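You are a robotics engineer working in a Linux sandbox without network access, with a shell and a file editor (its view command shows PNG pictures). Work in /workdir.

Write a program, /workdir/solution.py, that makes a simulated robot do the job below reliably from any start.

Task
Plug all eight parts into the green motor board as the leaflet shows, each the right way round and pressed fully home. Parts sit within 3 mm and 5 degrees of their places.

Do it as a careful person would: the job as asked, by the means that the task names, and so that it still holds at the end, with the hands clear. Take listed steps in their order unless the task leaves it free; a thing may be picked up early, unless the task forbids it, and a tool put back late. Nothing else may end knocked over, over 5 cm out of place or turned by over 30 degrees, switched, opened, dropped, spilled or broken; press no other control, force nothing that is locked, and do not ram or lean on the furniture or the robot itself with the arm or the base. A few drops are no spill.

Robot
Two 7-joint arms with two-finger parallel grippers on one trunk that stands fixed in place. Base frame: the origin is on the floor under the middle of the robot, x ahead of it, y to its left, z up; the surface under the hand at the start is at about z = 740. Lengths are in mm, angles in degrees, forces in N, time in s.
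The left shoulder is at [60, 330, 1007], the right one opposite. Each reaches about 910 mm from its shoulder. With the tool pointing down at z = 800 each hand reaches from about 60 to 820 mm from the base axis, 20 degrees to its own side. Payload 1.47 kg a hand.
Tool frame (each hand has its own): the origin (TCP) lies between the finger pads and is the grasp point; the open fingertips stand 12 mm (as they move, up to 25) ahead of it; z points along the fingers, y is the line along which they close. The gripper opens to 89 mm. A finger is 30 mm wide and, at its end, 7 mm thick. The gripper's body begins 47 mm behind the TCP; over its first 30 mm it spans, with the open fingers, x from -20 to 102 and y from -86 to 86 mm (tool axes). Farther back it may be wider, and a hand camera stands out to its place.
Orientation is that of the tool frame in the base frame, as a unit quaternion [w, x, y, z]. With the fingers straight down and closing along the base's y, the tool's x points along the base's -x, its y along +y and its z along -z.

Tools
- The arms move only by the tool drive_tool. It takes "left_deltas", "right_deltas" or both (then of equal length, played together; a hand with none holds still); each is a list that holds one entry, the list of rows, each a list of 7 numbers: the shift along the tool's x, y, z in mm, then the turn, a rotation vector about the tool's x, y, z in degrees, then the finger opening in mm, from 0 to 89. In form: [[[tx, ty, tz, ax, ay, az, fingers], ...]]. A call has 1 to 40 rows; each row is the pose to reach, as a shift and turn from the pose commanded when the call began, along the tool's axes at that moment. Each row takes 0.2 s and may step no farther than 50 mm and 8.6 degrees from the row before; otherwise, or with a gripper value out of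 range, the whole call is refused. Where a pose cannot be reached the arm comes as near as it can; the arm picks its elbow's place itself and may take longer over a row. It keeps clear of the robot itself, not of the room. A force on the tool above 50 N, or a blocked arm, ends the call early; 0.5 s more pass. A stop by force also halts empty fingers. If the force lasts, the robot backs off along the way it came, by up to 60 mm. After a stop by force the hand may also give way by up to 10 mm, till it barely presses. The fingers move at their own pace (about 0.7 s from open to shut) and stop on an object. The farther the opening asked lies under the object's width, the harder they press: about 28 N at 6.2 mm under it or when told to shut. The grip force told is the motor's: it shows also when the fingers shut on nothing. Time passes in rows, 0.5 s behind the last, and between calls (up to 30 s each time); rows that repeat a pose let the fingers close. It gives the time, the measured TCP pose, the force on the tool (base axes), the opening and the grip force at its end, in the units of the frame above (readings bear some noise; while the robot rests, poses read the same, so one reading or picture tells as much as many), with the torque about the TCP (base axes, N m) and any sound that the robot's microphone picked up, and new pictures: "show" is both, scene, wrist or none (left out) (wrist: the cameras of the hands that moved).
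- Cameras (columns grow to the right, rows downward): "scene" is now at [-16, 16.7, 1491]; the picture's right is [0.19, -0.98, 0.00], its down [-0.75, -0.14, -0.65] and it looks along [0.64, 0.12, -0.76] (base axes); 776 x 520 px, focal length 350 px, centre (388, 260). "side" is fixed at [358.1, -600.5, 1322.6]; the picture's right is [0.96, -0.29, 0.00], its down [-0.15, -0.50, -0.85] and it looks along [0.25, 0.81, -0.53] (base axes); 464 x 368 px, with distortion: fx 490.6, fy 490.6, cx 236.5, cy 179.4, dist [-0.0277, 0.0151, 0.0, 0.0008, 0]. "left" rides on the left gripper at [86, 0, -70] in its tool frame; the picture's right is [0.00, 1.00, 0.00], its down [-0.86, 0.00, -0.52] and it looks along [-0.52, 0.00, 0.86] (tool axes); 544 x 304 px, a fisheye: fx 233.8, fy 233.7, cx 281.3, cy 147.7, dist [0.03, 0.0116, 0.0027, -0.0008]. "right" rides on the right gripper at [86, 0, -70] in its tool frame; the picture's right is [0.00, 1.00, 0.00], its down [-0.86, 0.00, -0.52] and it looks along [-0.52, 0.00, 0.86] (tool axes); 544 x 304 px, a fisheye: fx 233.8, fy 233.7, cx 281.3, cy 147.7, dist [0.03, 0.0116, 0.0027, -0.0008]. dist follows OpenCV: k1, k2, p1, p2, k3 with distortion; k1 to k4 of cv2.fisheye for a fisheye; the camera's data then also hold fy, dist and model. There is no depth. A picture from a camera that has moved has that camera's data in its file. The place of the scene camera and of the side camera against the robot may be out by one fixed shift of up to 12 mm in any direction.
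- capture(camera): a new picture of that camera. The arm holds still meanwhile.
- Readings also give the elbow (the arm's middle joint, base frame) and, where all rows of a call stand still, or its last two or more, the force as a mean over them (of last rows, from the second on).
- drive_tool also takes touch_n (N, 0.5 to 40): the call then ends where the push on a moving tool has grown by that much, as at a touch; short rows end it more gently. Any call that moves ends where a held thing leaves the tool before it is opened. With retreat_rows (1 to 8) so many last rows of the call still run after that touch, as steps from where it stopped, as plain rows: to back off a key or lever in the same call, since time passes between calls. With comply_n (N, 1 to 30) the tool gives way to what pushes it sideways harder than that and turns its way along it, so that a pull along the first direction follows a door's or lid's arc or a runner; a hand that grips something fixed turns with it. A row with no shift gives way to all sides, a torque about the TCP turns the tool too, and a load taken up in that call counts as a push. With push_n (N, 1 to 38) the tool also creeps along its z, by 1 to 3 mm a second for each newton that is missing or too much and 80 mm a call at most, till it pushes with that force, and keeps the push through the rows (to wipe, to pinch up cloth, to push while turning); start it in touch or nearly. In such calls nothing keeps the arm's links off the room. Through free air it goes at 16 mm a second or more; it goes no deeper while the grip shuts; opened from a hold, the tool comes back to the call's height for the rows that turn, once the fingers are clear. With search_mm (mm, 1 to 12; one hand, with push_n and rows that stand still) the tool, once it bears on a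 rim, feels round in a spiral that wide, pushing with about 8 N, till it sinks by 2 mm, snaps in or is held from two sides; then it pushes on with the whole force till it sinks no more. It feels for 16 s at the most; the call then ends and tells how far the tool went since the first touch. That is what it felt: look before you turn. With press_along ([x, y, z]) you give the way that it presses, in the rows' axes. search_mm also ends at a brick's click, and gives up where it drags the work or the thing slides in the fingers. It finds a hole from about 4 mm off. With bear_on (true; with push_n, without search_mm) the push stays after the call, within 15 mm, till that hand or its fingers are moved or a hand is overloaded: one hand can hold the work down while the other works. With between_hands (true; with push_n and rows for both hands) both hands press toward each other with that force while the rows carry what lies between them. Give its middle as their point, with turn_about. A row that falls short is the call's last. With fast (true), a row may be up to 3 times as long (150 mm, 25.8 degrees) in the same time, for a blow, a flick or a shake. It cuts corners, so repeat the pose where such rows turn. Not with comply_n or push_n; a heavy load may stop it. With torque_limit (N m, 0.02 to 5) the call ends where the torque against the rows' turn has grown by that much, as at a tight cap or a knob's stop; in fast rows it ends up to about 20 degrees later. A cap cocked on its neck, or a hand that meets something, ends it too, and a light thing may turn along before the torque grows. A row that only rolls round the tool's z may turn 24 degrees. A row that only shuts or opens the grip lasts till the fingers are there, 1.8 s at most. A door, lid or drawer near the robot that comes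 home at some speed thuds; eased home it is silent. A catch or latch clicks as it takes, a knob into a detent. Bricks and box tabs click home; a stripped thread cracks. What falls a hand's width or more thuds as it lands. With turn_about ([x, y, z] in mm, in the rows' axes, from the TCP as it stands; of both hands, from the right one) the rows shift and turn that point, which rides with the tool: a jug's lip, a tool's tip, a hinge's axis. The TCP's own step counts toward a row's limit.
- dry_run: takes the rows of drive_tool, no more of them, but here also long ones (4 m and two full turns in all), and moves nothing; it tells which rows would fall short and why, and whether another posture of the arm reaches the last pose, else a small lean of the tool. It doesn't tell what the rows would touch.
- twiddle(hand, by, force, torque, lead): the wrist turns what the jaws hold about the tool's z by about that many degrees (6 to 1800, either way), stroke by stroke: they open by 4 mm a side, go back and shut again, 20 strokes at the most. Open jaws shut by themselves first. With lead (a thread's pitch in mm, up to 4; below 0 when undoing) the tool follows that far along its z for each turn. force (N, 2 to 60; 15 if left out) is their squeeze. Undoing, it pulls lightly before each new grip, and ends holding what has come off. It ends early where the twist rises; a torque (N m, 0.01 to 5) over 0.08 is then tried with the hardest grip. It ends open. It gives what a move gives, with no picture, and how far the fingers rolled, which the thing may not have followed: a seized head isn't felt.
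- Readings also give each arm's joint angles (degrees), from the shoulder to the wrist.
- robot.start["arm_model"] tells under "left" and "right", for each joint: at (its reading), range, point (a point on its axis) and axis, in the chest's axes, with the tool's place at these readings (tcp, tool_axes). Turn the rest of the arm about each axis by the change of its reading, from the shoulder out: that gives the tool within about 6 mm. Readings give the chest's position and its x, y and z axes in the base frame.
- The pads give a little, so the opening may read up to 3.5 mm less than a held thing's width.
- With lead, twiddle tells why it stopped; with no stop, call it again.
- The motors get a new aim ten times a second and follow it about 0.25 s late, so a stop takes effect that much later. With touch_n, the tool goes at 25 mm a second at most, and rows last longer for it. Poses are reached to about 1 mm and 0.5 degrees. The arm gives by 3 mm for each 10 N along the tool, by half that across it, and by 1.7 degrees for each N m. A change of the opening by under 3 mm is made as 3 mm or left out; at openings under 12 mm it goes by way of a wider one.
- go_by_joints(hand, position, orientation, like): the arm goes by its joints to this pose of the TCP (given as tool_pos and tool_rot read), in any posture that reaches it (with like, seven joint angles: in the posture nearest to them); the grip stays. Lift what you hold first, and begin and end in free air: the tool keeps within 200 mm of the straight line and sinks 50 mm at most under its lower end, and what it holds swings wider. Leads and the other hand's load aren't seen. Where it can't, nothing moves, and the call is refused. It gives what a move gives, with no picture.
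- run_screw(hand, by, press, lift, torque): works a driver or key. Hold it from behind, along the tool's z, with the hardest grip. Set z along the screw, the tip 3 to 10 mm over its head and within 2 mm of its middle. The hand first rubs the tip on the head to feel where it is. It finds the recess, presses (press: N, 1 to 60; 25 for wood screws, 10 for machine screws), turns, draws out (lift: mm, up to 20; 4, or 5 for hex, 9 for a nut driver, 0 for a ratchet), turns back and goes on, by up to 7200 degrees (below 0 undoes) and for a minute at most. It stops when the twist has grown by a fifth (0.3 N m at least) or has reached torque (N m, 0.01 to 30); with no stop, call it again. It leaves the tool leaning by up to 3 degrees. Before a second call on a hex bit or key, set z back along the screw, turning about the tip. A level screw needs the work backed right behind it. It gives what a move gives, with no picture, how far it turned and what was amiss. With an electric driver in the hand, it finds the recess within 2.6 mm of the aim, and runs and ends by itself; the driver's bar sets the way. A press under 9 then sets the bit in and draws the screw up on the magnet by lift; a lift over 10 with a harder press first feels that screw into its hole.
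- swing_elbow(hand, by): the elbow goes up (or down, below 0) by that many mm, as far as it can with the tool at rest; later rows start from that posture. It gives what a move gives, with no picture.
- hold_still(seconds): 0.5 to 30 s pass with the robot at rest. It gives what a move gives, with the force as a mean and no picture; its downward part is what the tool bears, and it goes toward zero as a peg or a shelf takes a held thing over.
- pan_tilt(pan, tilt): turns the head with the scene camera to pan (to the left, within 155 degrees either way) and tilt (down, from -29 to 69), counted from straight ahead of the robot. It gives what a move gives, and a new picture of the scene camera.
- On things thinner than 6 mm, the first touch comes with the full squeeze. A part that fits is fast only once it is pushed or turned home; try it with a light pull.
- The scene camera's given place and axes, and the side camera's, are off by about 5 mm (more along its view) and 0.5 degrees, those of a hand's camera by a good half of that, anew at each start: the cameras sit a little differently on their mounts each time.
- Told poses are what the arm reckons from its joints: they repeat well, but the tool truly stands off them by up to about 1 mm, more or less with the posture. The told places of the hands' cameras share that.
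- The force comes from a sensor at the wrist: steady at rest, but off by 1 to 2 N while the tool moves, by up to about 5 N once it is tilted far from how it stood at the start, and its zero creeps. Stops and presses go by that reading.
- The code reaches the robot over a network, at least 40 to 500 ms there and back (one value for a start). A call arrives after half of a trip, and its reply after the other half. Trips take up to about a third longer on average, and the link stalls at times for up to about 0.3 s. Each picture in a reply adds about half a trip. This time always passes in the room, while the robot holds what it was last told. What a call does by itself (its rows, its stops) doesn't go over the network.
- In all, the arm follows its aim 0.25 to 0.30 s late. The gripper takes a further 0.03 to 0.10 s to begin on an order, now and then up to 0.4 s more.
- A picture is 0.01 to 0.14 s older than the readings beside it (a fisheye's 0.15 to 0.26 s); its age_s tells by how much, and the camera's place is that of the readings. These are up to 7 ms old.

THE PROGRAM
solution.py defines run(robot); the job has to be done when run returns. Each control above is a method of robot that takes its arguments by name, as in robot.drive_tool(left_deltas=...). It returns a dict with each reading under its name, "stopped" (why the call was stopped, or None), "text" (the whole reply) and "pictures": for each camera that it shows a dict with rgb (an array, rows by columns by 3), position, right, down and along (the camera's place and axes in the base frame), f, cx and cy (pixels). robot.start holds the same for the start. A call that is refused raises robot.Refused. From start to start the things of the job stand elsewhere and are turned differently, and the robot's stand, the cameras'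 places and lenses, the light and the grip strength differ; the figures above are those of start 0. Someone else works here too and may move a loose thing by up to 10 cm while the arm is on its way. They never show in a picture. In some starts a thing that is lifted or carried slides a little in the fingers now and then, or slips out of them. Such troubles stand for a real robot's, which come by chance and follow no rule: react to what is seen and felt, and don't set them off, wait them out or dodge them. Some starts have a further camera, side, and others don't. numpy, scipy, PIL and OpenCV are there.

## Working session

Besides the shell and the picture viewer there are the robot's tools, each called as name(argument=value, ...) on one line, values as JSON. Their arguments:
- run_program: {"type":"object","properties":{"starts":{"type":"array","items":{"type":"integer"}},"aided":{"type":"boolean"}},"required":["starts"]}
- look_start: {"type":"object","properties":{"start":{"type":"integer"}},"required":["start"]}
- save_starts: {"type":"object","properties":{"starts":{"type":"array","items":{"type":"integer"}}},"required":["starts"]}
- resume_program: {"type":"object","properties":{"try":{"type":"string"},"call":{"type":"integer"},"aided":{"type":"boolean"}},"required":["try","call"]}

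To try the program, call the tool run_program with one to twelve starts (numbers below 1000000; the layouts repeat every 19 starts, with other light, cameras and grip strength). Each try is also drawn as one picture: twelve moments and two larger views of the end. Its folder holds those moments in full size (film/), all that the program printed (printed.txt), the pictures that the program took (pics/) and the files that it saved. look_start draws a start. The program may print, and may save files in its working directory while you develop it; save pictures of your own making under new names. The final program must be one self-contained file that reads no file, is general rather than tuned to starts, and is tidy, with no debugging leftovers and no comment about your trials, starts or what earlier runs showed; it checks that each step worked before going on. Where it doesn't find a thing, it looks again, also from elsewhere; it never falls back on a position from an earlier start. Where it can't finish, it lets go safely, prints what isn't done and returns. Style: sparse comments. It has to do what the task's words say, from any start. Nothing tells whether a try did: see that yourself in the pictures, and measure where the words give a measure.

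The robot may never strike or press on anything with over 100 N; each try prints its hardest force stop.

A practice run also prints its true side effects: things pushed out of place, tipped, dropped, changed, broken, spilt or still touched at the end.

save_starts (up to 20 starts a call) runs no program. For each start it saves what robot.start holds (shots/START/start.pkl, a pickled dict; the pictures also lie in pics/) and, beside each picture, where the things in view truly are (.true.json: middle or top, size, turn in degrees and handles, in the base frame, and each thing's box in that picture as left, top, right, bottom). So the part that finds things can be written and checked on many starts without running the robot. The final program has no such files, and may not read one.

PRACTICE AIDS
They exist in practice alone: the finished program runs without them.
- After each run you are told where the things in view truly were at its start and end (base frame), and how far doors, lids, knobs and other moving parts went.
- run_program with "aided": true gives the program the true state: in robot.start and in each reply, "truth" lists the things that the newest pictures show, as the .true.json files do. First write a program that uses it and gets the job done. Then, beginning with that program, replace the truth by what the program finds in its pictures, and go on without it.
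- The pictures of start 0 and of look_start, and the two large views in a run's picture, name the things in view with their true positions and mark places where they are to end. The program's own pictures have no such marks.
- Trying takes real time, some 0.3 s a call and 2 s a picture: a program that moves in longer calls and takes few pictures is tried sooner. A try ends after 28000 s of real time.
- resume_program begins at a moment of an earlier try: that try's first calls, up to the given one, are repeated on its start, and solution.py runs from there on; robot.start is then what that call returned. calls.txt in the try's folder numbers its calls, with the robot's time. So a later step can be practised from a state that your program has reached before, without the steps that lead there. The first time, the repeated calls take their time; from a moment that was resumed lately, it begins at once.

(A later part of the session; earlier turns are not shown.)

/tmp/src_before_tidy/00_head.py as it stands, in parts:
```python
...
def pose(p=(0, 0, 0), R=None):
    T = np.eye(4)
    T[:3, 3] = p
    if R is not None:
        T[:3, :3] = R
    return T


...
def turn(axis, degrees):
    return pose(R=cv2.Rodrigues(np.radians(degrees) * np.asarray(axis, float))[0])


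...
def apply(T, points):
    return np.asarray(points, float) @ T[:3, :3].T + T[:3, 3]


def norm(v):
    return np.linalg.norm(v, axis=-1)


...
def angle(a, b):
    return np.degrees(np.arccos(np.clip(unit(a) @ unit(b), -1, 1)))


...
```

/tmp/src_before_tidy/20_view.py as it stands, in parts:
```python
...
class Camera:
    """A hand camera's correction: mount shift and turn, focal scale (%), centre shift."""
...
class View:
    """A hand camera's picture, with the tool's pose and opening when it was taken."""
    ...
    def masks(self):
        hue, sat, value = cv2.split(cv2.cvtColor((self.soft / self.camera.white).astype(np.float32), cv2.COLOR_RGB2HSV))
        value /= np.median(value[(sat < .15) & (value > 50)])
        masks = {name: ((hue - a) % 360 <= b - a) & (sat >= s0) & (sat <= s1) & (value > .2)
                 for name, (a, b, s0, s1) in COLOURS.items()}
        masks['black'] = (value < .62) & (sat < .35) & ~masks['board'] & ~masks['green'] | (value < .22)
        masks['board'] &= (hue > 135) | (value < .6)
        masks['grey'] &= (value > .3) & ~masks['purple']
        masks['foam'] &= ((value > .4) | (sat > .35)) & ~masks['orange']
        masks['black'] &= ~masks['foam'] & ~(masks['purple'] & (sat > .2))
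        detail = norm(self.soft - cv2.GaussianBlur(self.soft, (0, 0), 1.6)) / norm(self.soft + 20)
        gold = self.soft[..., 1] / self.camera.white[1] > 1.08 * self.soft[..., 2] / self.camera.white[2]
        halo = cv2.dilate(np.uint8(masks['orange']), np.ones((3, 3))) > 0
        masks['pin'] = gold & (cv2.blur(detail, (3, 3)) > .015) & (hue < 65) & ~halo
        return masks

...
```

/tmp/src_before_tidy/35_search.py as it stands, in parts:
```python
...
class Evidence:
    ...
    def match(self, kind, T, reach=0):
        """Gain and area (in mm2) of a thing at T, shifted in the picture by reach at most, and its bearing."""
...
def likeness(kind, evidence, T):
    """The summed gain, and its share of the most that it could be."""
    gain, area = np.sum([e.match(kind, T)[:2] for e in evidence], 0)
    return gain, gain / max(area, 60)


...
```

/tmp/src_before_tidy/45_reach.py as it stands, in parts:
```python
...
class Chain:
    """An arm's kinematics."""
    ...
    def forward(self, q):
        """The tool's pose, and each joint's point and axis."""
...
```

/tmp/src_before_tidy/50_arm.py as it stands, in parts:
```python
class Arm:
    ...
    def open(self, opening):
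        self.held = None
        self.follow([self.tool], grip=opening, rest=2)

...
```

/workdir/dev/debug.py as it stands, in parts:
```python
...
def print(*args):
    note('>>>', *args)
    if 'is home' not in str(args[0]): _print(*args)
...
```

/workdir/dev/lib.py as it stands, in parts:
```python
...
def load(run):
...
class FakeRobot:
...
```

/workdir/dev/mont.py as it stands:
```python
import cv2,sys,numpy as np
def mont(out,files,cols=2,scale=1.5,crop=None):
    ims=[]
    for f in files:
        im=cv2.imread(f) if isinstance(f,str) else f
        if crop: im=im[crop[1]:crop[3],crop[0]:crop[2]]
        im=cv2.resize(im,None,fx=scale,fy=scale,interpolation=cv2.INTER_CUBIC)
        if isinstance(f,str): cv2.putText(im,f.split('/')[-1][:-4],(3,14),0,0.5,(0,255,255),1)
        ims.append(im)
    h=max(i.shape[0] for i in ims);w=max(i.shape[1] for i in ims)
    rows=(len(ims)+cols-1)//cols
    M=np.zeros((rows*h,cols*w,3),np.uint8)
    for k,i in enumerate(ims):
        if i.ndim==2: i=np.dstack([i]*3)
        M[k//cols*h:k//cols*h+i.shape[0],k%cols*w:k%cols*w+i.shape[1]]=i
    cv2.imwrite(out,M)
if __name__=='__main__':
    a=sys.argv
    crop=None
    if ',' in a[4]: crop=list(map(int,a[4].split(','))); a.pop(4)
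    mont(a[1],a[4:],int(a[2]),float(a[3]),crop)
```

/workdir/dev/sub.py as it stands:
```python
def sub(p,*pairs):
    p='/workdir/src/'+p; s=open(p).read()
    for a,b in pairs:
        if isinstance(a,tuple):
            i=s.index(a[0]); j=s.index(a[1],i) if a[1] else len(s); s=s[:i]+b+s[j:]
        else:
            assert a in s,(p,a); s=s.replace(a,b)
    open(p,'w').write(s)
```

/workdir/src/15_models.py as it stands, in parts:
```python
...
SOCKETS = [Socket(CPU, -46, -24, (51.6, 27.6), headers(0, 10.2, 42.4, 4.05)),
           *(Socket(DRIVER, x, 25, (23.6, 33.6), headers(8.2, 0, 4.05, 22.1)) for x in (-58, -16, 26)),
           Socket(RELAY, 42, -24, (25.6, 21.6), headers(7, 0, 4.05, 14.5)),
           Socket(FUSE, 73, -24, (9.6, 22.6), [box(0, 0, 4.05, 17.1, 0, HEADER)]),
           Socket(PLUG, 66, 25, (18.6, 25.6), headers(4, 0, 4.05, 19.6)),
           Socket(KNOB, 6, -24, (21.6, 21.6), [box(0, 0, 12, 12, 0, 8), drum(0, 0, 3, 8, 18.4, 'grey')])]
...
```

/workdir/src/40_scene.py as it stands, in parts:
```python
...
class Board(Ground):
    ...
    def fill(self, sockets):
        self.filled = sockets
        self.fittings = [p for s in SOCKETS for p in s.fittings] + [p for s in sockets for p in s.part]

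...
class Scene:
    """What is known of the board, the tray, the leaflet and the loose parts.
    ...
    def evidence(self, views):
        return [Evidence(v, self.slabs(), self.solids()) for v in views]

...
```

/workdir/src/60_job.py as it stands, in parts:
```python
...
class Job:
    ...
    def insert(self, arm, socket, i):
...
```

View /tmp/a.png

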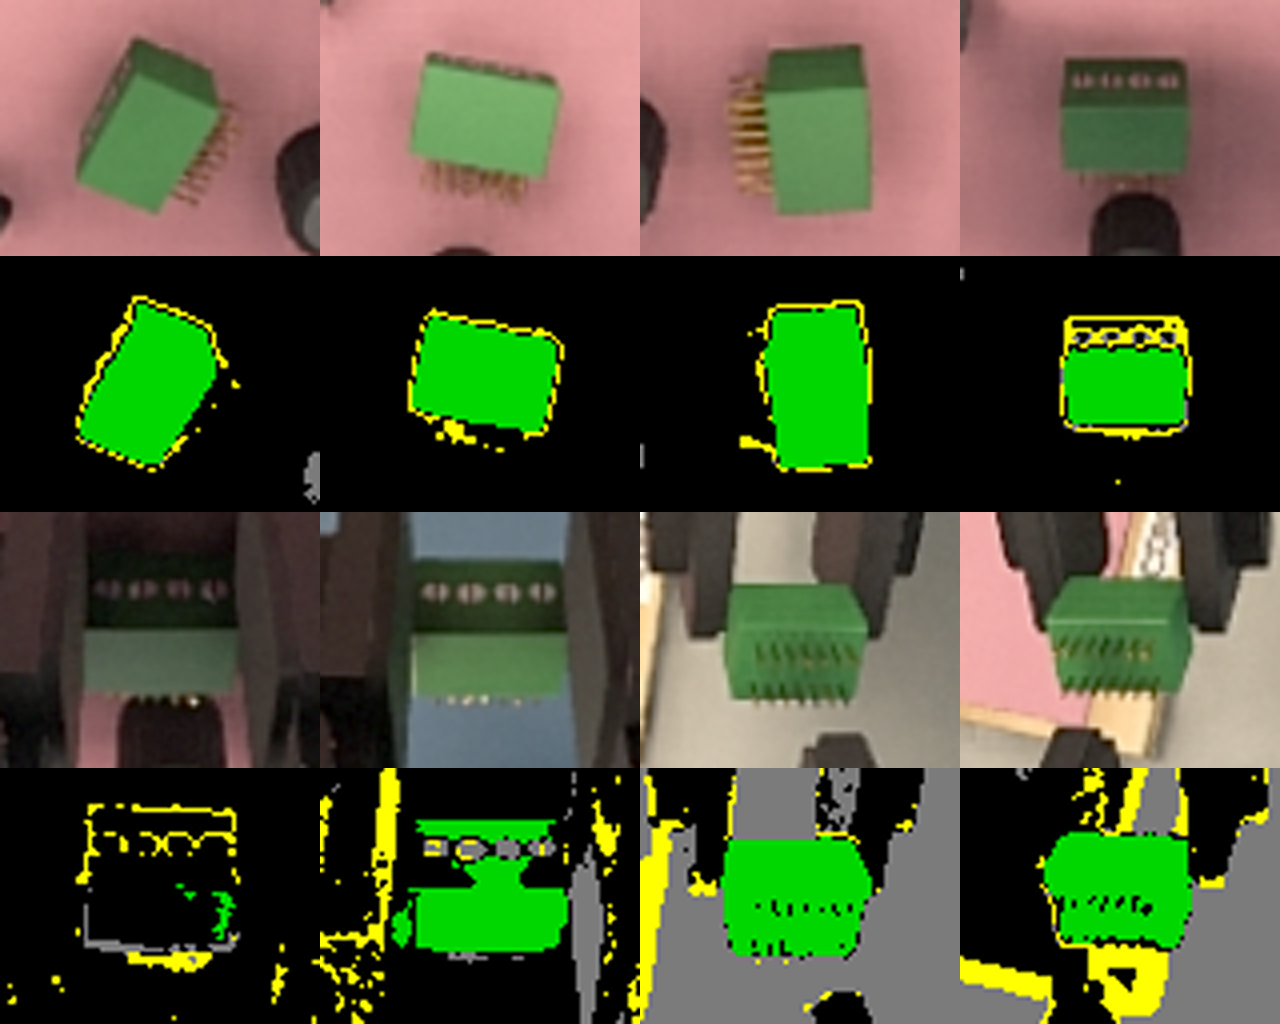

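```bash
cd /workdir; awk '/1: the processor/{f=1} /3: the motor/{exit} f' runs/033_start87/notes.txt | grep -v '  bear\|heard: snap\|plans\|jump' | cut -c1-150; python3 dev/slips.py runs/033_*
```

```text
 89  20 >>> 1: the processor module is home.
 98  24 examine right motor driver ([ 752.1 -185.   765.1] 0.24 0.57)
100  25 pick [ 0.3 -0.5  0.6 -0.1  0.   0.3] 0.84 0.38
104  25 grasp 12.90 12.70 None [ 0.1 -0.1  0.3 -0.2  0.  -0.2]
105  26     true-in-hand [-0.5 -0.5 -0.7] tilt 0 0
105  26 hold [-0.6  0.1] 0.61 80 free [-0.9  0.2  0.  -1.  -2.  -0.1] 0.64 12.70
106  26 lift [-0.1  0.  -0.2]
122  29 examine left motor driver ([ 499.7 -149.4  753.3] 0.10 0.66)
124  30 pick [-0.  -0.   0.1  0.2 -0.3  0.3] 0.87 0.59
127  30 grasp 12.90 12.70 None [-0.2 -0.2  0.3 -0.1 -0.2  0.1]
128  31     true-in-hand [ 0.1 -0.5 -0.9] tilt 0 0
128  31 hold [-0.5  0. ] 0.73 95 free [-0.8  0.  -0.  -0.2 -2.3  0. ] 0.77 12.70
129  31 lift [0.1 0.3 0.2]
132  32     true-in-hand [ 0.6 -0.  -1.3] tilt 1 0
132  32 hold [ 0.  -0.2] 0.56 61 free [ 1.2 -1.5 -0.   8.4  5.3  0.1] 0.65 12.70
134  33     true-in-hand [ 0.1  0.1 -0.8] tilt 1 0
134  33 hold [-0.2 -0.3] 0.67 72 free [ 0.1 -0.6 -0.   2.5 -0.2  0.1] 0.71 12.70
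137  33 touch [-0.5  0.1 -0. ]
151  33 seat motor driver True 43
173  33 press motor driver True 0.20 -0.18 37
187  36 misfit motor driver [ 0.3 -0.2  0.2  0.6 -3.1  0.8] 0.75
187  36 >>> 2: the motor driver is home.
195  39 examine right motor driver ([ 752.3 -130.4  765.2] 0.22 0.60)
197  40 pick [ 0.1 -0.2  0.5 -0.2  0.2  0.2] 0.79 0.58
201  40 grasp 12.90 12.70 None [-0.2 -0.7 -0.1  0.  -0.1  0.5]
202  41     true-in-hand [-0.4 -0.3 -0.7] tilt 0 0
202  41 hold [-0.2  0. ] 0.56 76 free [-0.4 -0.1  0.   0.3 -1.3 -0. ] 0.54 12.70
203  41 lift [ 0.4 -0.3  0. ]
204  41 STOP stopped in row 4 (right hand): the held thing left the tool; the commanded pose is now the measured one
204  41 >>> Trying again: the motor driver slipped out.
212  44 examine right motor driver ([752.3 -75.4 764.8] 0.20 0.56)
218  47 examine right motor driver ([752.3 -75.2 765.5] 0.09 0.62)
220  48 pick [ 0.5 -0.1  0.4 -0.1 -0.2  0.1] 0.83 0.68
224  48 grasp 12.90 12.70 None [-0.2 -0.2 -0.3  0.1 -0.1  0.1]
225  49     true-in-hand [-1.1 -0.5  0.1] tilt 0 0
225  49 hold [-0.1  0. ] 0.86 122 free [-0.2  0.  -0.  -0.3 -0.8 -0.1] 0.86 12.70
226  49 lift [-0.4  0.3 -0.6]
240  52 examine left motor driver ([539.9  50.4 753.4] 0.04 0.67)
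242  53 pick [ 0.3 -0.1  0.2 -0.  -0.3  0.2] 0.78 0.62
246  53 grasp 12.90 12.70 None [-0.1 -0.4  0.4 -0.3 -0.1  0.1]
247  54     true-in-hand [-0.4 -0.8 -0.7] tilt 0 0
247  54 hold [-0.3 -0.1] 0.71 93 free [-0.5 -0.1 -0.  -0.2 -1.5  0. ] 0.72 12.70
248  54 lift [ 0.   0.  -0.2]
251  55     true-in-hand [-0.3  0.1 -0.3] tilt 1 0
251  55 hold [-0.9  0.3] 0.53 70 free [ 1.3  0.5  0.  -2.2  6.5 -0. ] 0.61 12.70
253  56     true-in-hand [-1.  -0.6 -0.6] tilt 1 0
253  56 hold [-0.1  0.2] 0.60 78 free [-0.  -0.5 -0.   3.3 -0.9  0.2] 0.64 12.70
257  56 touch [-0.2  1.1  0.9]
272  56 seat motor driver True 41
292  56 press motor driver True 0.10 0.23 38
305  59 misfit motor driver [ 0.3 -0.1  0.3 -0.4 -3.1  0.9] 0.68
033_start65 38 left processor module w 23.80 at [548. 243. 828.] tilt 0 found [538.3 245.  775.8] 10 |  38 l {'pace': 35} want [-227.5   -0.6   -1.6   -0.1   -0.6  -56.2] off [-0
033_start77 470 left terminal plug w 21.80 at [521. 164. 851.] tilt 28 found [474.3 199.4 746. ] 59 | 470 l {'pace': 35} want [-111.3 -151.4 -143.9  -10.5  -68.1    3.9] off [ 7
033_start87 204 right motor driver w 12.90 at [ 752. -136.  836.] tilt 10 found [752.3 -75.4 764.8] 61 | 204 r {'pace': 12} want [  6.2   0.1 -35.8  -0.    0.    0. ] off [ 0.1 -0.
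033_start87 323 right motor driver w 29.90 at [ 529. -144.  881.] tilt 30 found [534.9 -26.4 747.7] 117 | 323 r {'pace': 35} want [-12.7   7.2 -66.5  54.7  12.5 102.1] off [ 10.6  1
033_start87 361 right motor driver w 29.90 at [ 533. -120.  836.] tilt 1 found [ 584.9 -170.9  749. ] 73 | 361 r {'pace': 35} want [-89.5  -3.5   9.1   0.4   5.4   0. ] off [11.4 -0.
033_start87 408 left motor driver w 12.90 at [503. -15. 881.] tilt 61 found [ 514.  -154.5  749.4] 140 | 408 l {'pace': 12} want [ -0.  -0. -40.   0.   0.   0.] off [ 0.1 -0.1 -0.8
033_start87 693 right fuse w 18.40 at [622.  60. 826.] tilt 1 found [567.   16.4 741.9] 70 | 693 r {'pace': 35} want [-239.2   87.     0.4   -0.5    0.2 -152.6] off [-4
```

```bash
cd /workdir; awk '/3: the motor/{f=1} /4: the motor/{exit} f' runs/033_start87/notes.txt | grep -v '  bear\|heard: snap\|jump\|hold \[' | cut -c1-170 | tail -62
```

```text
319  64     true-in-hand [-1.  -0.3  0.1] tilt 105 105
320  64 lift [ 0.   0.  -0.2]
323  64 STOP stopped in row 12 (right hand): the held thing left the tool; the commanded pose is now the measured one
323  64 SOUND heard: thud
323  64 >>> Trying again: the motor driver slipped out.
332  67 examine left motor driver None
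343  71 examine left motor driver ([534.9 -26.4 747.7] 105.79 0.66)
343  71 plans ((-inf left insert) (-0.20 left set_down) (0.40 left pass_over) (-inf right insert) (-0.20 right set_down) (0.65 right pass_over))
351  74 examine right motor driver ([535.4 -26.5 748.8] 105.64 0.69)
351  74 plans ((-inf right insert) (-0.20 right set_down) (0.65 right pass_over))
353  75 pick [ 0.2  0.5  0.2  0.1  0.  -0. ] 0.90 0.44
357  75 grasp 29.90 30.00 None [ 0.2 -0.5  0.3  0.5 -0.1  0.3]
358  76     true-in-hand [ 0.3 -1.1  0.6] tilt 105 106
359  76 lift [0. 0. 0.]
361  76 STOP stopped in row 4 (right hand): the held thing left the tool; the commanded pose is now the measured one
361  76 >>> Trying again: the motor driver slipped out.
371  79 examine left motor driver None
381  83 examine right motor driver ([ 584.9 -170.9  749. ] 105.51 0.49)
381  83 plans ((-inf left insert) (-0.20 left set_down) (0.40 left pass_over) (-inf right insert) (-0.20 right set_down) (0.61 right pass_over))
383  84 pick [ 0.4 -0.1 -0.3  0.   0.7  0. ] 0.69 0.36
387  84 grasp 29.90 30.00 None [-0.3  0.4  0.9  0.   0.2 -0.4]
388  85     true-in-hand [-1.6 -0.8 -0.2] tilt 105 105
389  85 lift [-0.1  0.  -0.5]
396  86     true-in-hand [-1.5 -0.  -0.2] tilt 67 67
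402  89 pass [-1.   0.1 -0.1  0.1  0.2 -0.6] 0.82 451
405  89 grasp 12.90 12.70 None [ 0.1 -0.  -0.2  0.  -0.2 -0.1]
408  89 STOP stopped in row 4 (left hand): the held thing left the tool; the commanded pose is now the measured one
408  89 SOUND heard: thud
408  89 >>> Trying again: the motor driver slipped out.
419  89 >>> Trying again: the left hand was held up.
433  93 examine left motor driver ([ 514.  -154.5  749.4] 179.73 0.89)
433  93 plans ((-inf left insert) (-0.20 left set_down) (0.40 left pass_over) (-inf right insert) (-0.20 right set_down) (0.86 right pass_over))
441  96 examine right motor driver ([ 514.8 -156.7  749.3] 179.89 1.08)
441  96 plans ((-inf right insert) (-0.20 right set_down) (0.86 right pass_over))
443  97 pick [-1.3 -0.4 -0.2  0.1 -0.2 -0.1] 0.70 0.60
447  97 grasp 29.90 30.00 None [-0.2  0.1 -0.4 -0.4  0.  -0.1]
448  98     true-in-hand [ 0.9 -0.5 -0.6] tilt 180 179
449  98 lift [ 0.5  0.1 -0.1]
455  99     true-in-hand [1.5 0.2 0.1] tilt 91 90
461 102 pass [ 1.1  0.  -1.5  2.9  1.   0.7] 0.65 343
465 102 grasp 12.90 13.20 None [-0.3 -0.1 -0.1  0.2  0.1 -0.2]
472 103     true-in-hand [ 0.6 -0.4 -0.4] tilt 91 88
474 104     true-in-hand [-0.4 -0.6 -0. ] tilt 4 0
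476 105     true-in-hand [-0.5 -0.7  0. ] tilt 4 0
478 105 touch [0.3 0.2 2. ]
485 105 seat motor driver False 26
489 106     true-in-hand [ 0.8 -0.4 -1.6] tilt 12 1
489 106 foot [-0.1 -2.3 -1. ]
507 106 press motor driver False 3.50 2.08 46
520 109 misfit motor driver [ 0.3 -3.1  3.1 17.3 -4.3  0.4] 0.37
526 112 examine left motor driver ([662.4 145.7 776.6] 17.79 0.38)
526 112 plans ((1.52 left insert) (0.94 left set_down) (-1.07 right insert) (0.68 right set_down))
528 113 pick [ 0.4  0.3 -0.   0.5 -0.2 -0.6] 0.89 0.31
532 113 grasp 12.90 13.20 None [-0.3 -0.2  0.4 -0.2 -0.2 -0.5]
533 114     true-in-hand [-0.8 -0.5  0.5] tilt 19 18
534 114 lift [ 0.1  0.1 -0.5]
537 115     true-in-hand [-0.7 -0.3  2.7] tilt 1 1
539 116     true-in-hand [-0.5 -0.1  0.1] tilt 1 0
542 116 touch [-0.2  0.1  1. ]
555 116 seat motor driver False 42
575 116 press motor driver True 1.80 -0.43 38
589 119 misfit motor driver [-0.1  0.2  0.5  0.1  1.4 -0.6] 0.75
```

```bash
cd /workdir; sed -n 30,60p dev/lib.py; cat > dev/flip.py <<'E'
from lib import *
import re
cases=[]
for run in sorted(glob.glob('runs/02[0-8]_*')+glob.glob('runs/033_*')):
    run=os.path.basename(run)
    if not os.path.exists(f'runs/{run}/log.pkl'): continue
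    d=pickle.load(open(f'runs/{run}/log.pkl','rb')); log=d['log']
    for line in open(f'runs/{run}/notes.txt'):
        m=re.match(r'\s*(\d+)\s+(\d+) examine (\w+) (relay|terminal plug) \(\[(.*?)\] (\S+)',line)
        if not m: continue
        n=int(m[2]); mid=np.array(m[5].split(),float); kind=KIND[m[4]]
        if n>=len(log) or not log[n-1]['truth']: continue
        P=[T for name,T in log[n]['loose'] if name==kind.name and norm(apply(T,kind.middle)-mid)<.3]
        t=[t for t in log[n-1]['truth'] if t['name']==kind.name]
        if not P or not t: continue
        b=kind.prisms[0]; c=np.array([0,0,(6+b.z1)/2]); flip=P[0]@pose(c)@turn(Y,180)@pose(-c)
        pair=sorted([P[0],flip],key=lambda T:norm(apply(T,(0,0,b.z1/2))-t[0]['centre']))
        es=[e for e in log[n-3:n] if e['side']==m[3]]
        cases.append(dict(run=run,n=n,kind=kind.name,pair=pair,tilt=t[0]['tilt'],es=es,cam=d['cams'][m[3]],board=log[n]['board'],tray=log[n]['tray'],filled=log[n]['filled']))
pickle.dump(cases,open('/tmp/flip.pkl','wb')); print(len(cases))
E
export OMP_NUM_THREADS=1 OPENBLAS_NUM_THREADS=1; time python3 dev/flip.py
```

```text
            e=d['log'][n-1]
            v=View(dict(e['data'],rgb=cv2.imdecode(e['data']['rgb'],1)),e['tool'],e['opening'],cams[e['side']])
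            v.e=e; v.truth=e['truth']; v.side=e['side']; self[n]=v; return v
    l=L(); l.n=len(d['log']); l.cams=cams; l.leaflet=d['leaflet']; l.log=d['log']
    return l
def scene_of(l,n):
    e=l[n].e; sc=Scene(); sc.board.pose,sc.tray.pose=e['board'],e['tray']; sc.board.fill([SOCKETS[i] for i in e['filled']])
    sc.loose=[Thing(KIND[k],T) for k,T in e['loose']]
    sc.leaflet=l.leaflet if np.ndim(l.leaflet)==0 else l.leaflet[:,0].min()
    return sc
def truth(v,name): return [(t['centre'],t.get('turn'),t.get('tilt')) for t in v.truth or [] if t['name']==name]
class FakeRobot:
    Refused=KeyError
    start=pickle.load(open('/workdir/shots/0/start.pkl','rb'))
def job_of(l,n):
    job=Job(FakeRobot()); job.scene=scene_of(l,n); job.board=job.scene.board
    for a in job.arms: a.scene=job.scene; a.camera=l.cams[a.side]
    return job
132
real	0m1.930s
user	0m1.196s
sys	0m0.502s
```

```bash
cd /workdir; awk '$1>=405 && $1<=422' runs/033_start87/moves.txt | cut -c1-230; grep -n "held up" runs/0{22,26,28,33}_*/notes.txt
```

```text
405 l {'grip': 0, 'rest': 3} want [ 0. -0. -0. -0. -0.  0.] off [ 0.1  0.1 -0.1 -0.1  0.   0. ] F [0.8 2.5 0.1] q [ -2  25  40 122 165  19  43] open 12.7 | 
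406 r {'grip': 44.0, 'rest': 2} want [-0.  0.  0. -0. -0.  0.] off [-0.4 -0.   0.1 -0.  -0.   0. ] F [ 0.5 -1.1 -0.3] q [-55  47  73 136   3   4  50] open 43.9 | 
407 r {'pace': 12} want [  0.   0. -70.  -0.  -0.   0.] off [-1.   0.1  0.5  0.   0.1 -0. ] F [ 0.5 -1.3 -0.4] q [-74  44  86 141   0  13  52] open 43.9 | 
408 l {'pace': 12} want [ -0.  -0. -40.   0.   0.   0.] off [ 0.1 -0.1 -0.8  0.1 -0.  -0. ] F [1.  2.3 0.1] q [ -9  16  45 129 160  20  51] open 0.0 | 
409 l {'grip': 18.7, 'rest': 2} want [ 0. -0.  0. -0. -0.  0.] off [ 0.1  0.1  0.  -0.  -0.   0. ] F [0.8 2.3 0.1] q [ -9  16  45 129 160  20  51] open 18.7 | 
410 l {'pace': 12} want [  0.  -0. -50.  -0.  -0.   0.] off [ 0.3  0.4  0.5 -0.1  0.   0. ] F [0.7 2.2 0. ] q [-16   1  52 140 148  23  71] open 18.7 | 
411 r {'grip': 49.9, 'rest': 2} want [ 0.  0.  0.  0. -0. -0.] off [ 0.5 -0.4 -0.1 -0.  -0.1  0. ] F [ 0.5 -1.  -0.5] q [-74  45  86 141   0  14  52] open 49.9 | 
412 r {'pace': 12} want [  0.   0. -50.  -0.  -0.   0.] off [0.2 0.4 0.3 0.1 0.1 0. ] F [ 0.2 -0.9 -0.3] q [-87  45  95 142   0  21  52] open 49.9 | 
413 r {'pace': 35} want [  77.5  201.8 -249.3  -49.7    5.5  -47.9] off [-0.7  0.3 -0.8  0.   0.1 -0.2] F [-0.1 -0.5 -0.2] q [-136   49  123  142  -41   75   11] open 49.9 | 
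416 l {'pace': 35} want [ 24.9  44.6  72.5 -63.3   7.7 -60.2] off [ -1.    5.4 -10.7   5.5   5.7 -39.5] F [ 0.2 -0.5  0.5] q [   2   83   94   76   92  -88 -175] open 88.8 | 
417 l {} want [ 2.8 -2.9 11.3 -5.5 -5.7 39.5] off [ -0.9   5.3 -10.6   5.5   5.7 -39.6] F [ 0.3 -0.2  0.3] q [   2   83   94   76   92  -88 -175] open 88.8 | 
418 l {} want [  8.2  -3.6 -65.9   0.    0.   -0. ] off [-5.3  3.1 32.8  0.1  0.2 -0.3] F [ 0.2 -0.3  0.3] q [   3   84  101   74   89  -95 -176] open 88.8 | 
419 l {} want [  5.5  -3.1 -32.7  -0.1  -0.2   0.3] off [-3.6  3.8 16.4  0.6  0.2 -0.1] F [ 0.3 -0.2  0.2] q [   4   82  101   74   90  -96 -176] open 88.8 | 
420 l {'grip': 94.8, 'rest': 2} want [-0.  0.  0. -0.  0.  0.] off [-0.1 -0.1  0.2 -0.   0.   0. ] F [ 0.2 -0.2  0.3] q [   4   82  101   74   90  -96 -176] open 88.8 | 
421 l {'pace': 12} want [  0.   0. -50.  -0.   0.   0.] off [-1.6  2.  10.7  0.2  0.2 -0.6] F [ 0.2 -0.1  0.3] q [   3   75   98   73   97  -95 -175] open 88.8 | 
422 l {'pace': 35} want [-475.3  -27.1  -79.2    1.5   -8.8  -72.7] off [ 0.3 -0.3  1.  -0.1  0.  -0.1] F [ 0.4 -0.9  0.7] q [ -90   55  104  121  126  -83 -147] open 88.8 | 
runs/033_start87/notes.txt:227:419  89 >>> Trying again: the left hand was held up.
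```

```bash
cd /workdir; cat > dev/flip2.py <<'E'
from lib import *
cases=pickle.load(open('/tmp/flip.pkl','rb')); out=collections.defaultdict(list)
for c in cases:
    cam=Camera(c['cam'][0]); cam.white=c['cam'][1]
    vs=[View(dict(e['data'],rgb=cv2.imdecode(e['data']['rgb'],1)),e['tool'],e['opening'],cam) for e in c['es']]
    vs=[v for v in vs if not v.far]
    sc=Scene(); sc.board.pose,sc.tray.pose=c['board'],c['tray']; sc.board.fill([SOCKETS[i] for i in c['filled']])
    ev=sc.evidence(vs); k=KIND[c['kind']]
    a,b=(likeness(k,ev,T)[0] for T in c['pair'])
    out[c['kind'],'lying' if 45<c['tilt']<135 else 'up' if c['tilt']<45 else 'down'].append((round(float(100*(a-b)/a),1),c['run'][1:].replace('_start','s'),c['n']))
for k,v in out.items(): v.sort(); print(k,len(v),'median',v[len(v)//2][0],v[:5])
E
export OMP_NUM_THREADS=1 OPENBLAS_NUM_THREADS=1; time python3 dev/flip2.py
```

```text
('relay', 'up') 38 median 9.8 [(-10.7, '28s62', 65), (8.6, '28s59', 54), (8.8, '20s2', 79), (8.8, '20s3', 86), (8.8, '26s29', 92)]
('relay', 'down') 2 median -5.8 [(-8.2, '20s1', 57), (-5.8, '20s1', 63)]
('terminal plug', 'up') 50 median 17.3 [(4.8, '22s34', 91), (8.7, '22s18', 95), (11.0, '28s57', 102), (11.3, '33s75', 95), (12.5, '33s75', 90)]
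('relay', 'lying') 27 median 6.8 [(-1.6, '33s65', 67), (-1.0, '33s65', 64), (2.6, '22s35', 67), (3.3, '28s64', 53), (4.4, '22s1', 85)]
('terminal plug', 'lying') 13 median 5.7 [(-1.4, '33s72', 77), (1.2, '26s53', 79), (3.9, '33s65', 92), (4.8, '33s77', 77), (5.1, '22s34', 81)]
('terminal plug', 'down') 2 median 11.4 [(11.4, '33s72', 96), (11.4, '33s72', 99)]
real	0m55.750s
user	0m55.287s
sys	0m0.387s
```

```bash
cd /workdir; cat > /tmp/e.py <<'E'
import sys; sys.path.insert(0,'dev')
from sub import sub
sub('20_view.py',
("""        halo = cv2.dilate(np.uint8(masks['orange']), np.ones((3, 3))) > 0
""","""        bodies = cv2.morphologyEx(np.uint8(masks['orange'] | masks['green']), cv2.MORPH_OPEN, np.ones((7, 7)))
        halo = cv2.dilate(bodies, np.ones((3, 3))) > 0
"""))
E
python3 /tmp/e.py; export OMP_NUM_THREADS=1 OPENBLAS_NUM_THREADS=1; python3 dev/flip2.py &
cat > dev/posture.py <<'E'
from lib import *
import re
st=FakeRobot.start; ch={s[0]:Chain(st,s) for s in ('left','right')}
for run in sys.argv[1:]:
    odd=[];low=(9999,)
    for line in open(run+'/moves.txt'):
        m=re.match(r'\s*(\d+) (\w) .* q \[(.*?)\]',line); q=np.array(m[3].split(),float)
        T,p,_=ch[m[2]].forward(q)
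        low=min(low,(round(p[3:,2].min()),int(m[1])))
        if q[5]<-10 or abs(q[4])>120: odd.append((int(m[1]),m[2],int(q[4]),int(q[5]),round(angle(T[:3,2],-Z))))
    down=[o for o in odd if o[4]<20]
    print(run[5:],'lowest joint',low,'odd',len(odd),'odd&down',len(down),down[:1])
E
python3 dev/posture.py runs/028_* runs/033_*; wait
```

```text
028_start57 lowest joint (917, 54) odd 6 odd&down 0 []
028_start58 lowest joint (926, 489) odd 0 odd&down 0 []
028_start59 lowest joint (915, 379) odd 3 odd&down 0 []
028_start60 lowest joint (925, 195) odd 0 odd&down 0 []
028_start61 lowest joint (922, 388) odd 0 odd&down 0 []
028_start62 lowest joint (910, 446) odd 3 odd&down 0 []
028_start63 lowest joint (923, 351) odd 0 odd&down 0 []
028_start64 lowest joint (924, 351) odd 3 odd&down 0 []
028_start65 lowest joint (920, 259) odd 0 odd&down 0 []
028_start66 lowest joint (929, 430) odd 0 odd&down 0 []
028_start67 lowest joint (905, 478) odd 5 odd&down 0 []
028_start68 lowest joint (923, 311) odd 0 odd&down 0 []
033_start65 lowest joint (924, 485) odd 5 odd&down 0 []
033_start69 lowest joint (890, 423) odd 0 odd&down 0 []
033_start70 lowest joint (917, 368) odd 0 odd&down 0 []
033_start71 lowest joint (912, 271) odd 0 odd&down 0 []
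033_start72 lowest joint (877, 557) odd 0 odd&down 0 []
033_start73 lowest joint (920, 372) odd 3 odd&down 0 []
033_start74 lowest joint (929, 32) odd 0 odd&down 0 []
033_start75 lowest joint (921, 533) odd 0 odd&down 0 []
033_start76 lowest joint (919, 40) odd 0 odd&down 0 []
033_start77 lowest joint (911, 462) odd 0 odd&down 0 []
033_start86 lowest joint (900, 490) odd 7 odd&down 1 [(506, 'r', -175, -60, 1)]
033_start87 lowest joint (891, 456) odd 40 odd&down 7 [(416, 'l', 92, -88, 8)]
('relay', 'up') 38 median 9.7 [(-10.5, '28s62', 65), (8.4, '28s59', 54), (8.7, '20s2', 79), (8.8, '20s3', 86), (8.9, '26s29', 92)]
('relay', 'down') 2 median -6.0 [(-8.4, '20s1', 57), (-6.0, '20s1', 63)]
('terminal plug', 'up') 50 median 17.3 [(4.8, '22s34', 91), (8.7, '22s18', 95), (11.3, '33s75', 95), (11.9, '28s57', 102), (12.8, '33s75', 90)]
('relay', 'lying') 27 median 7.2 [(-0.6, '33s65', 64), (-0.5, '33s65', 67), (3.1, '22s35', 67), (4.0, '28s64', 53), (5.1, '21s7', 53)]
('terminal plug', 'lying') 13 median 20.7 [(10.6, '33s72', 77), (12.2, '22s34', 81), (12.9, '26s53', 79), (15.9, '33s65', 92), (16.8, '22s27', 75)]
('terminal plug', 'down') 2 median 11.4 [(11.4, '33s72', 96), (11.4, '33s72', 99)]
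```

```bash
cd /workdir; export OMP_NUM_THREADS=1 OPENBLAS_NUM_THREADS=1; grep -n "relay" runs/033_start65/notes.txt | grep -v plans | cut -c1-150; grep "relay" runs/028_start62/notes.txt | head -3 | cut -c1-150; python3 dev/show.py 033_start65,64,relay 022_start35,67,relay 028_start64,53,relay 020_start1,57,relay; awk '$1>=503 && $1<=512' runs/033_start86/moves.txt | cut -c1-200
```

```text
208:327  64 examine left relay ([525.1  13.8 760.7] 90.66 1.19)
211:335  67 examine right relay ([525.1  14.6 760.2] 91.00 1.19)
238:381  76 seat relay True 25
251:398  76 press relay True 1.00 1.01 37
256:410  79 misfit relay [-0.   0.2  0.7  0.3 -0.2  0.8] 1.28
257:410  79 >>> 5: the relay is home.
358  65 examine right relay ([649.6 -75.5 766.3] 0.74 1.14)
380  69 seat relay False 26
403  70 press relay True 3.40 0.69 3
{'name': 'relay', 'centre': [528.0, 14.0, 761.0], 'size': [22.0, 18.0, 30.0], 'yaw': -94.0, 'tilt': 90, 'foot_top_z': [752.0, 770.0]} [524.44  13.27 759.34]
seeds [array([524.,  12., 760.]), array([524.,  14., 760.]), array([525.,  15., 760.])]
(array([525.12,  13.77, 760.71]), np.float64(1.2032142813929374), np.float64(90.64554935901015))
{'name': 'relay', 'centre': [610.0, 63.0, 749.0], 'size': [22.0, 18.0, 30.0], 'yaw': -40.0, 'tilt': 90, 'foot_top_z': [740.0, 758.0]} [610.96  64.12 754.22]
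seeds [array([616.,  69., 760.]), array([613.,  64., 760.]), array([610.,  60., 760.])]
(array([611.67,  64.79, 748.2 ]), np.float64(1.2984871529621451), np.float64(90.79615337577009))
{'name': 'relay', 'centre': [601.0, 63.0, 761.0], 'size': [22.0, 18.0, 30.0], 'yaw': -134.0, 'tilt': 90, 'foot_top_z': [752.0, 770.0]} [599.67  65.45 761.26]
seeds [array([597.,  64., 760.]), array([599.,  63., 760.]), array([600.,  63., 760.])]
(array([599.52,  64.12, 760.05]), np.float64(1.1583216103172618), np.float64(90.75168617486055))
{'name': 'relay', 'centre': [608.0, 67.0, 755.0], 'size': [22.0, 18.0, 30.0], 'yaw': 148.0, 'tilt': 180, 'foot_top_z': [740.0, 770.0]} [606.45  67.15 763.71]
seeds [array([606.,  65., 760.]), array([608.,  67., 760.]), array([611.,  69., 760.])]
(array([608.26,  67.5 , 751.38]), np.float64(1.1460801656954944), np.float64(179.6482818288692))
503 r {'pace': 12} want [  0.   0. -70.   0.  -0.  -0.] off [ 0.5  0.3  0.1  0.  -0.  -0. ] F [-1.  -1.7 -0.3] q [ 36  21 -12 149 -24 -48 -32] open 32.9 | 
504 l {'pace': 12} want [ -0.  -0. -40.  -0.   0.  -0.] off [ 0.1  0.1 -0.6  0.1  0.   0.1] F [ 0.   0.2 -0.6] q [  2  14  17 129  78  32  10] open 18.7 | 
505 r {} want [  0.  -0. -50.   0.  -0.  -0.] off [-0.  -0.5  0.5  0.  -0.  -0. ] F [-1.4 -1.3 -0.1] q [ 34  10 -13 158 -28 -46 -32] open 32.9 | 
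506 r {'pace': 35} want [-268.5   71.7 -315.6   -1.2  -60.5   77.3] off [ 0.   0.4 -2.3 -0.2  0.   0. ] F [ 0.1 -0.3  0.3] q [  11    7  -39  114 -175  -60  151] open 32.9 | 
508 l {'rest': 1, 'show': 'wrist'} want [-0. -0.  0. -0.  0.  0.] off [-0.3  0.2  0.2 -0.   0.   0. ] F [ 0.   0.2 -0.4] q [  2  14  17 129  78  32  10] open 18.7 | 
509 l {'pace': 35} want [260.9 153.2 -26.8  41.   23.6  45.6] off [-0.3  0.8 -0.1 -0.2 -0.2 -0.2] F [-0.5  0.3 -0.7] q [12 65 -8 40  4 66 22] open 18.7 | 
510 l {'rest': 1, 'show': 'wrist'} want [0. 0. 0. 0. 0. 0.] off [-0.3 -0.4  1.6  0.1 -0.1  0. ] F [-0.2  0.  -0.7] q [12 65 -8 41  4 66 22] open 18.7 | 
511 l {'pace': 10} want [-3.4  0.1 22.2  0.5  0.7  0.2] off [ 0.  -0.7  0.4 -0.1 -0.2 -0.2] F [-0.6  0.5 -1.1] q [12 65 -9 44  4 62 23] open 18.7 | 
512 l {'rest': 1, 'show': 'wrist'} want [ 0. -0.  0. -0.  0. -0.] off [ 0.1  0.2 -0.4 -0.   0.1 -0. ] F [-0.5  0.3 -0.6] q [12 65 -9 44  4 62 23] open 18.7 | 
```

View /workdir/v/a.png

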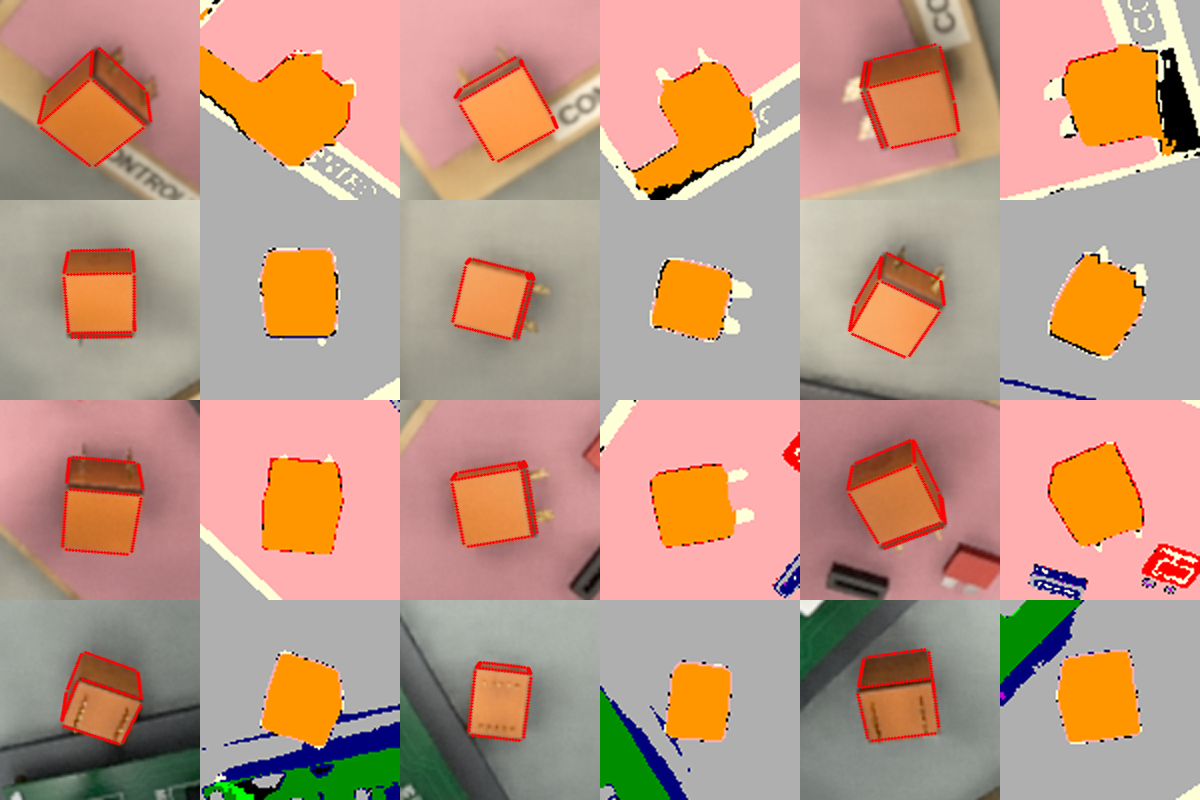

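```bash
cd /workdir; python3 - <<'E'
import glob,re,numpy as np
T=[];n=0
for f in sorted(glob.glob('runs/0[23][0-9]_*/notes.txt')):
    if not re.search(r'/(020|021|022|026|028|033)_',f): continue
    L=[x.rstrip() for x in open(f) if '  bear' not in x]
    for i,x in enumerate(L):
        m=re.search(r' touch \[(.*)\]',x)
        if not m: continue
        v=np.array(m[1].split(),float); n+=1
        nx=[y for y in L[i+1:i+4] if 'seat' in y]
        name=[y for y in L[:i] if 'examine' in y][-1].split()[4:6]
        if name[0]!='speed': T.append(np.r_[v,bool(nx and 'True' in nx[0])])
        if not nx:
            tih=[y.split('hand')[1] for y in L[max(0,i-3):i] if 'true-in' in y]
            print(f[5:-10],x[:40],name[0],tih[-1:] )
T=np.array(T); print(n,'z pct',np.percentile(T[:,2],(1,5,50,95,99)),'lat',np.percentile(np.hypot(T[:,0],T[:,1]),(50,90,99)))
E
```

```text
020_start2 538 131 touch [-0.2  0.4 -6.4] speed [' [ 0.9  0.3 -0.7] tilt 0 0']
020_start2 542 132 touch [-0.2  0.3  3.5] speed [' [-1.7  0.2  1.9] tilt 0 1']
020_start3 488 120 touch [-0.2  0.1 -7.8] speed [' [0.2 0.1 0.1] tilt 0 0']
020_start3 492 121 touch [0.  0.6 4.9] speed [' [-3.5  0.3  3.1] tilt 0 0']
020_start3 535 130 touch [-0.1 -0.3 -7.8] speed [' [-0.   0.5  0.4] tilt 0 0']
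020_start3 539 131 touch [0.5 0.2 5. ] speed [' [-3.7  0.3  3.7] tilt 0 0']
020_start3 583 140 touch [-0.   0.3 -7. ] speed [' [-0.5 -0.2  0.3] tilt 0 0']
020_start3 587 141 touch [-0.4  0.4  4.1] speed [' [-2.3  0.2  3.2] tilt 1 1']
020_start4 1094 195 touch [ 0.1  0.2 -7.4] speed [' [-0.  -0.5 -0.5] tilt 0 0']
020_start4 1098 196 touch [ 0.2 -0.6  4.9] speed [' [-3.3 -0.5  3.7] tilt 0 0']
021_start7 111  26 touch [-0.  -0.3 -1.3] motor [' [ 0.6 -0.5 -0.7] tilt 0 0']
022_start19 327  84 touch [-0.4 -0.1 -1.5] fuse [' [ 1.5  1.1 -1.2] tilt 1 0']
022_start27 134  38 touch [-0.2  0.8 -1.7] motor [' [ 1.5  0.2 -1.6] tilt 1 0']
022_start34 259  64 touch [0.2 0.1 2.8] relay [' [-0.1 -0.3 -1.8] tilt 1 0']
022_start35 403 110 touch [ 0.2  0.  -1.4] terminal [' [ 0.5 -0.2 -1.3] tilt 1 0']
022_start36 368  75 touch [-0.6 -0.9  3.3] relay [' [-0.2  0.6 -0.1] tilt 1 0']
026_start25 381  73 touch [ 0.1 -0.1 -1.4] fuse [' [ 1.2 -0.4  0.3] tilt 1 0']
026_start25 386  74 touch [-0.2 -0.5  3.3] fuse [' [-2.  -0.4  1.1] tilt 1 0']
026_start29 653 147 touch [ 0.4  0.  -1.4] terminal [' [ 1.1 -0.5 -1.2] tilt 0 0']
026_start55 333  71 touch [-0.1 -0.5  2.8] relay [' [0.3 0.8 0.8] tilt 1 0']
026_start55 354  74 touch [-1.4 -0.1 -2.4] relay [' [ 1.4  0.3 -0.2] tilt 0 0']
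026_start55 360  75 touch [-1.8 -0.   3.2] relay [' [-1.7  0.9  3.2] tilt 0 0']
028_start63 179  39 touch [ 0.  -0.1 -1.8] motor [' [ 1.4 -0.4 -2.2] tilt 0 0']
028_start63 383  76 touch [ 0.5 -0.5 -1.5] fuse [' [ 0.3  0.3 -0.4] tilt 2 0']
028_start63 446  87 touch [-0.3  0.2 -1.3] terminal [' [-0.4  0.4 -0.1] tilt 0 0']
028_start63 464  90 touch [-0.4  0.9  3. ] terminal [' [-1.9  0.4  1.7] tilt 0 0']
028_start64 224  46 touch [-0.1  0.2 -1.3] motor [' [ 0.9  0.4 -1.2] tilt 0 0']
028_start67 227  46 touch [ 0.1  0.2 -1.2] motor [' [ 1.9 -0.7 -1.9] tilt 0 0']
028_start68 427  80 touch [0.1 0.9 3.1] relay [' [-1.8  0.5  0.5] tilt 3 0']
033_start71 188  38 touch [ 1.   0.7 -1.9] motor [' [ 0.8 -0.6 -1. ] tilt 1 0']
033_start71 193  39 touch [-0.9 -0.8 -2.5] motor [' [-1.5  0.2  1.6] tilt 1 1']
033_start71 198  40 touch [-0.6  0.1 -2.3] motor [' [-5.1  0.2  5.5] tilt 1 0']
033_start72 473  86 touch [-0.  -0.  -3.6] terminal [' [ 1.8  0.4 -6.4] tilt 176 1']
033_start72 492  89 touch [-1.1 -0.2 -2.1] terminal [' [-2.7  0.2 -2.9] tilt 179 0']
033_start74 237  45 touch [ 0.3  0.3 -1.3] motor [' [ 0.9  0.4 -1.2] tilt 1 0']
033_start86 136  31 touch [-0.4 -0.8 -1.3] motor [' [ 0.6  0.1 -1.1] tilt 1 1']
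033_start86 231  47 touch [-0.2 -0.2 -1.7] motor [' [ 1.   0.2 -1.4] tilt 0 0']
502 z pct [-2.03 -1.1   0.6   2.    2.93] lat [0.41231056 0.82462113 1.51867905]
```

```bash
cd /workdir; python3 - <<'E'
import glob,re,numpy as np
R=[]
for f in sorted(glob.glob('runs/0[23][0-9]_*/notes.txt')):
    if not re.search(r'/(022|026|028|033)_',f): continue
    L=[x.rstrip() for x in open(f) if '  bear' not in x and 'SOUND' not in x and 'STOP' not in x]
    for i,x in enumerate(L):
        m=re.search(r' foot \[(.*)\]',x)
        if not m: continue
        v=np.array(m[1].split(),float); name=[y for y in L[:i] if 'seat' in y][-1].split()
        name=[w for w in name if w.isalpha()][1]
        nx=L[i+1]; out='lift' if 'lift' in nx and 'press' not in L[i+2] else ('OK' if 'True' in nx+L[i+2] else 'NOSNAP')
        fr=re.search(r'free \[(.*)\]',L[i-1]); fr=np.array(fr[1].split(),float)[3:5]
        R.append((round(float(np.hypot(*v[:2])),1),float(v[2]),name,out,fr.tolist(),f[5:-10]))
print(len(R))
for r in sorted(R,reverse=True):
    if r[0]>1.35 or r[3]!='OK': print(r)
E
```

```text
110
(3.8, -2.8, 'motor', 'NOSNAP', [-0.0, 7.3], '026_start30')
(3.2, 0.6, 'terminal', 'lift', [-0.1, 1.3], '033_start72')
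(2.6, 0.3, 'terminal', 'lift', [2.2, 0.0], '028_start61')
(2.5, -1.5, 'terminal', 'lift', [0.4, 0.3], '033_start72')
(2.3, -1.0, 'motor', 'NOSNAP', [1.2, 8.8], '033_start87')
(2.1, -0.4, 'motor', 'lift', [-1.1, 2.7], '033_start71')
(1.9, 1.6, 'terminal', 'lift', [-0.7, -0.0], '028_start63')
(1.8, 0.1, 'motor', 'lift', [-1.1, 2.9], '033_start71')
(1.7, 0.8, 'processor', 'lift', [0.1, -0.6], '022_start36')
(1.6, 2.0, 'relay', 'lift', [0.5, -5.1], '028_start68')
(1.6, 1.4, 'processor', 'lift', [-0.6, 0.9], '022_start36')
(1.5, 0.3, 'terminal', 'lift', [1.7, 2.4], '033_start72')
(1.5, -1.2, 'processor', 'OK', [1.2, -1.0], '028_start60')
(1.5, -3.5, 'processor', 'OK', [0.1, 3.5], '028_start62')
(1.4, -8.2, 'speed', 'OK', [-1.5, 4.6], '028_start67')
(1.0, 1.4, 'processor', 'lift', [-0.0, 1.2], '022_start1')
(0.9, 1.3, 'processor', 'lift', [-0.2, 1.8], '022_start36')
(0.9, -1.2, 'motor', 'lift', [-0.7, -0.1], '026_start28')
(0.8, 0.8, 'motor', 'lift', [1.4, -1.5], '033_start74')
(0.8, 0.6, 'motor', 'lift', [2.5, 7.2], '033_start71')
(0.7, -0.8, 'motor', 'lift', [-0.4, -0.3], '026_start28')
(0.5, -0.3, 'relay', 'lift', [-1.9, 1.8], '026_start55')
(0.4, 1.3, 'processor', 'lift', [-0.0, 0.9], '022_start36')
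(0.4, 1.3, 'processor', 'lift', [0.0, -0.5], '022_start36')
(0.4, 0.6, 'motor', 'lift', [-1.7, 0.8], '033_start71')
```

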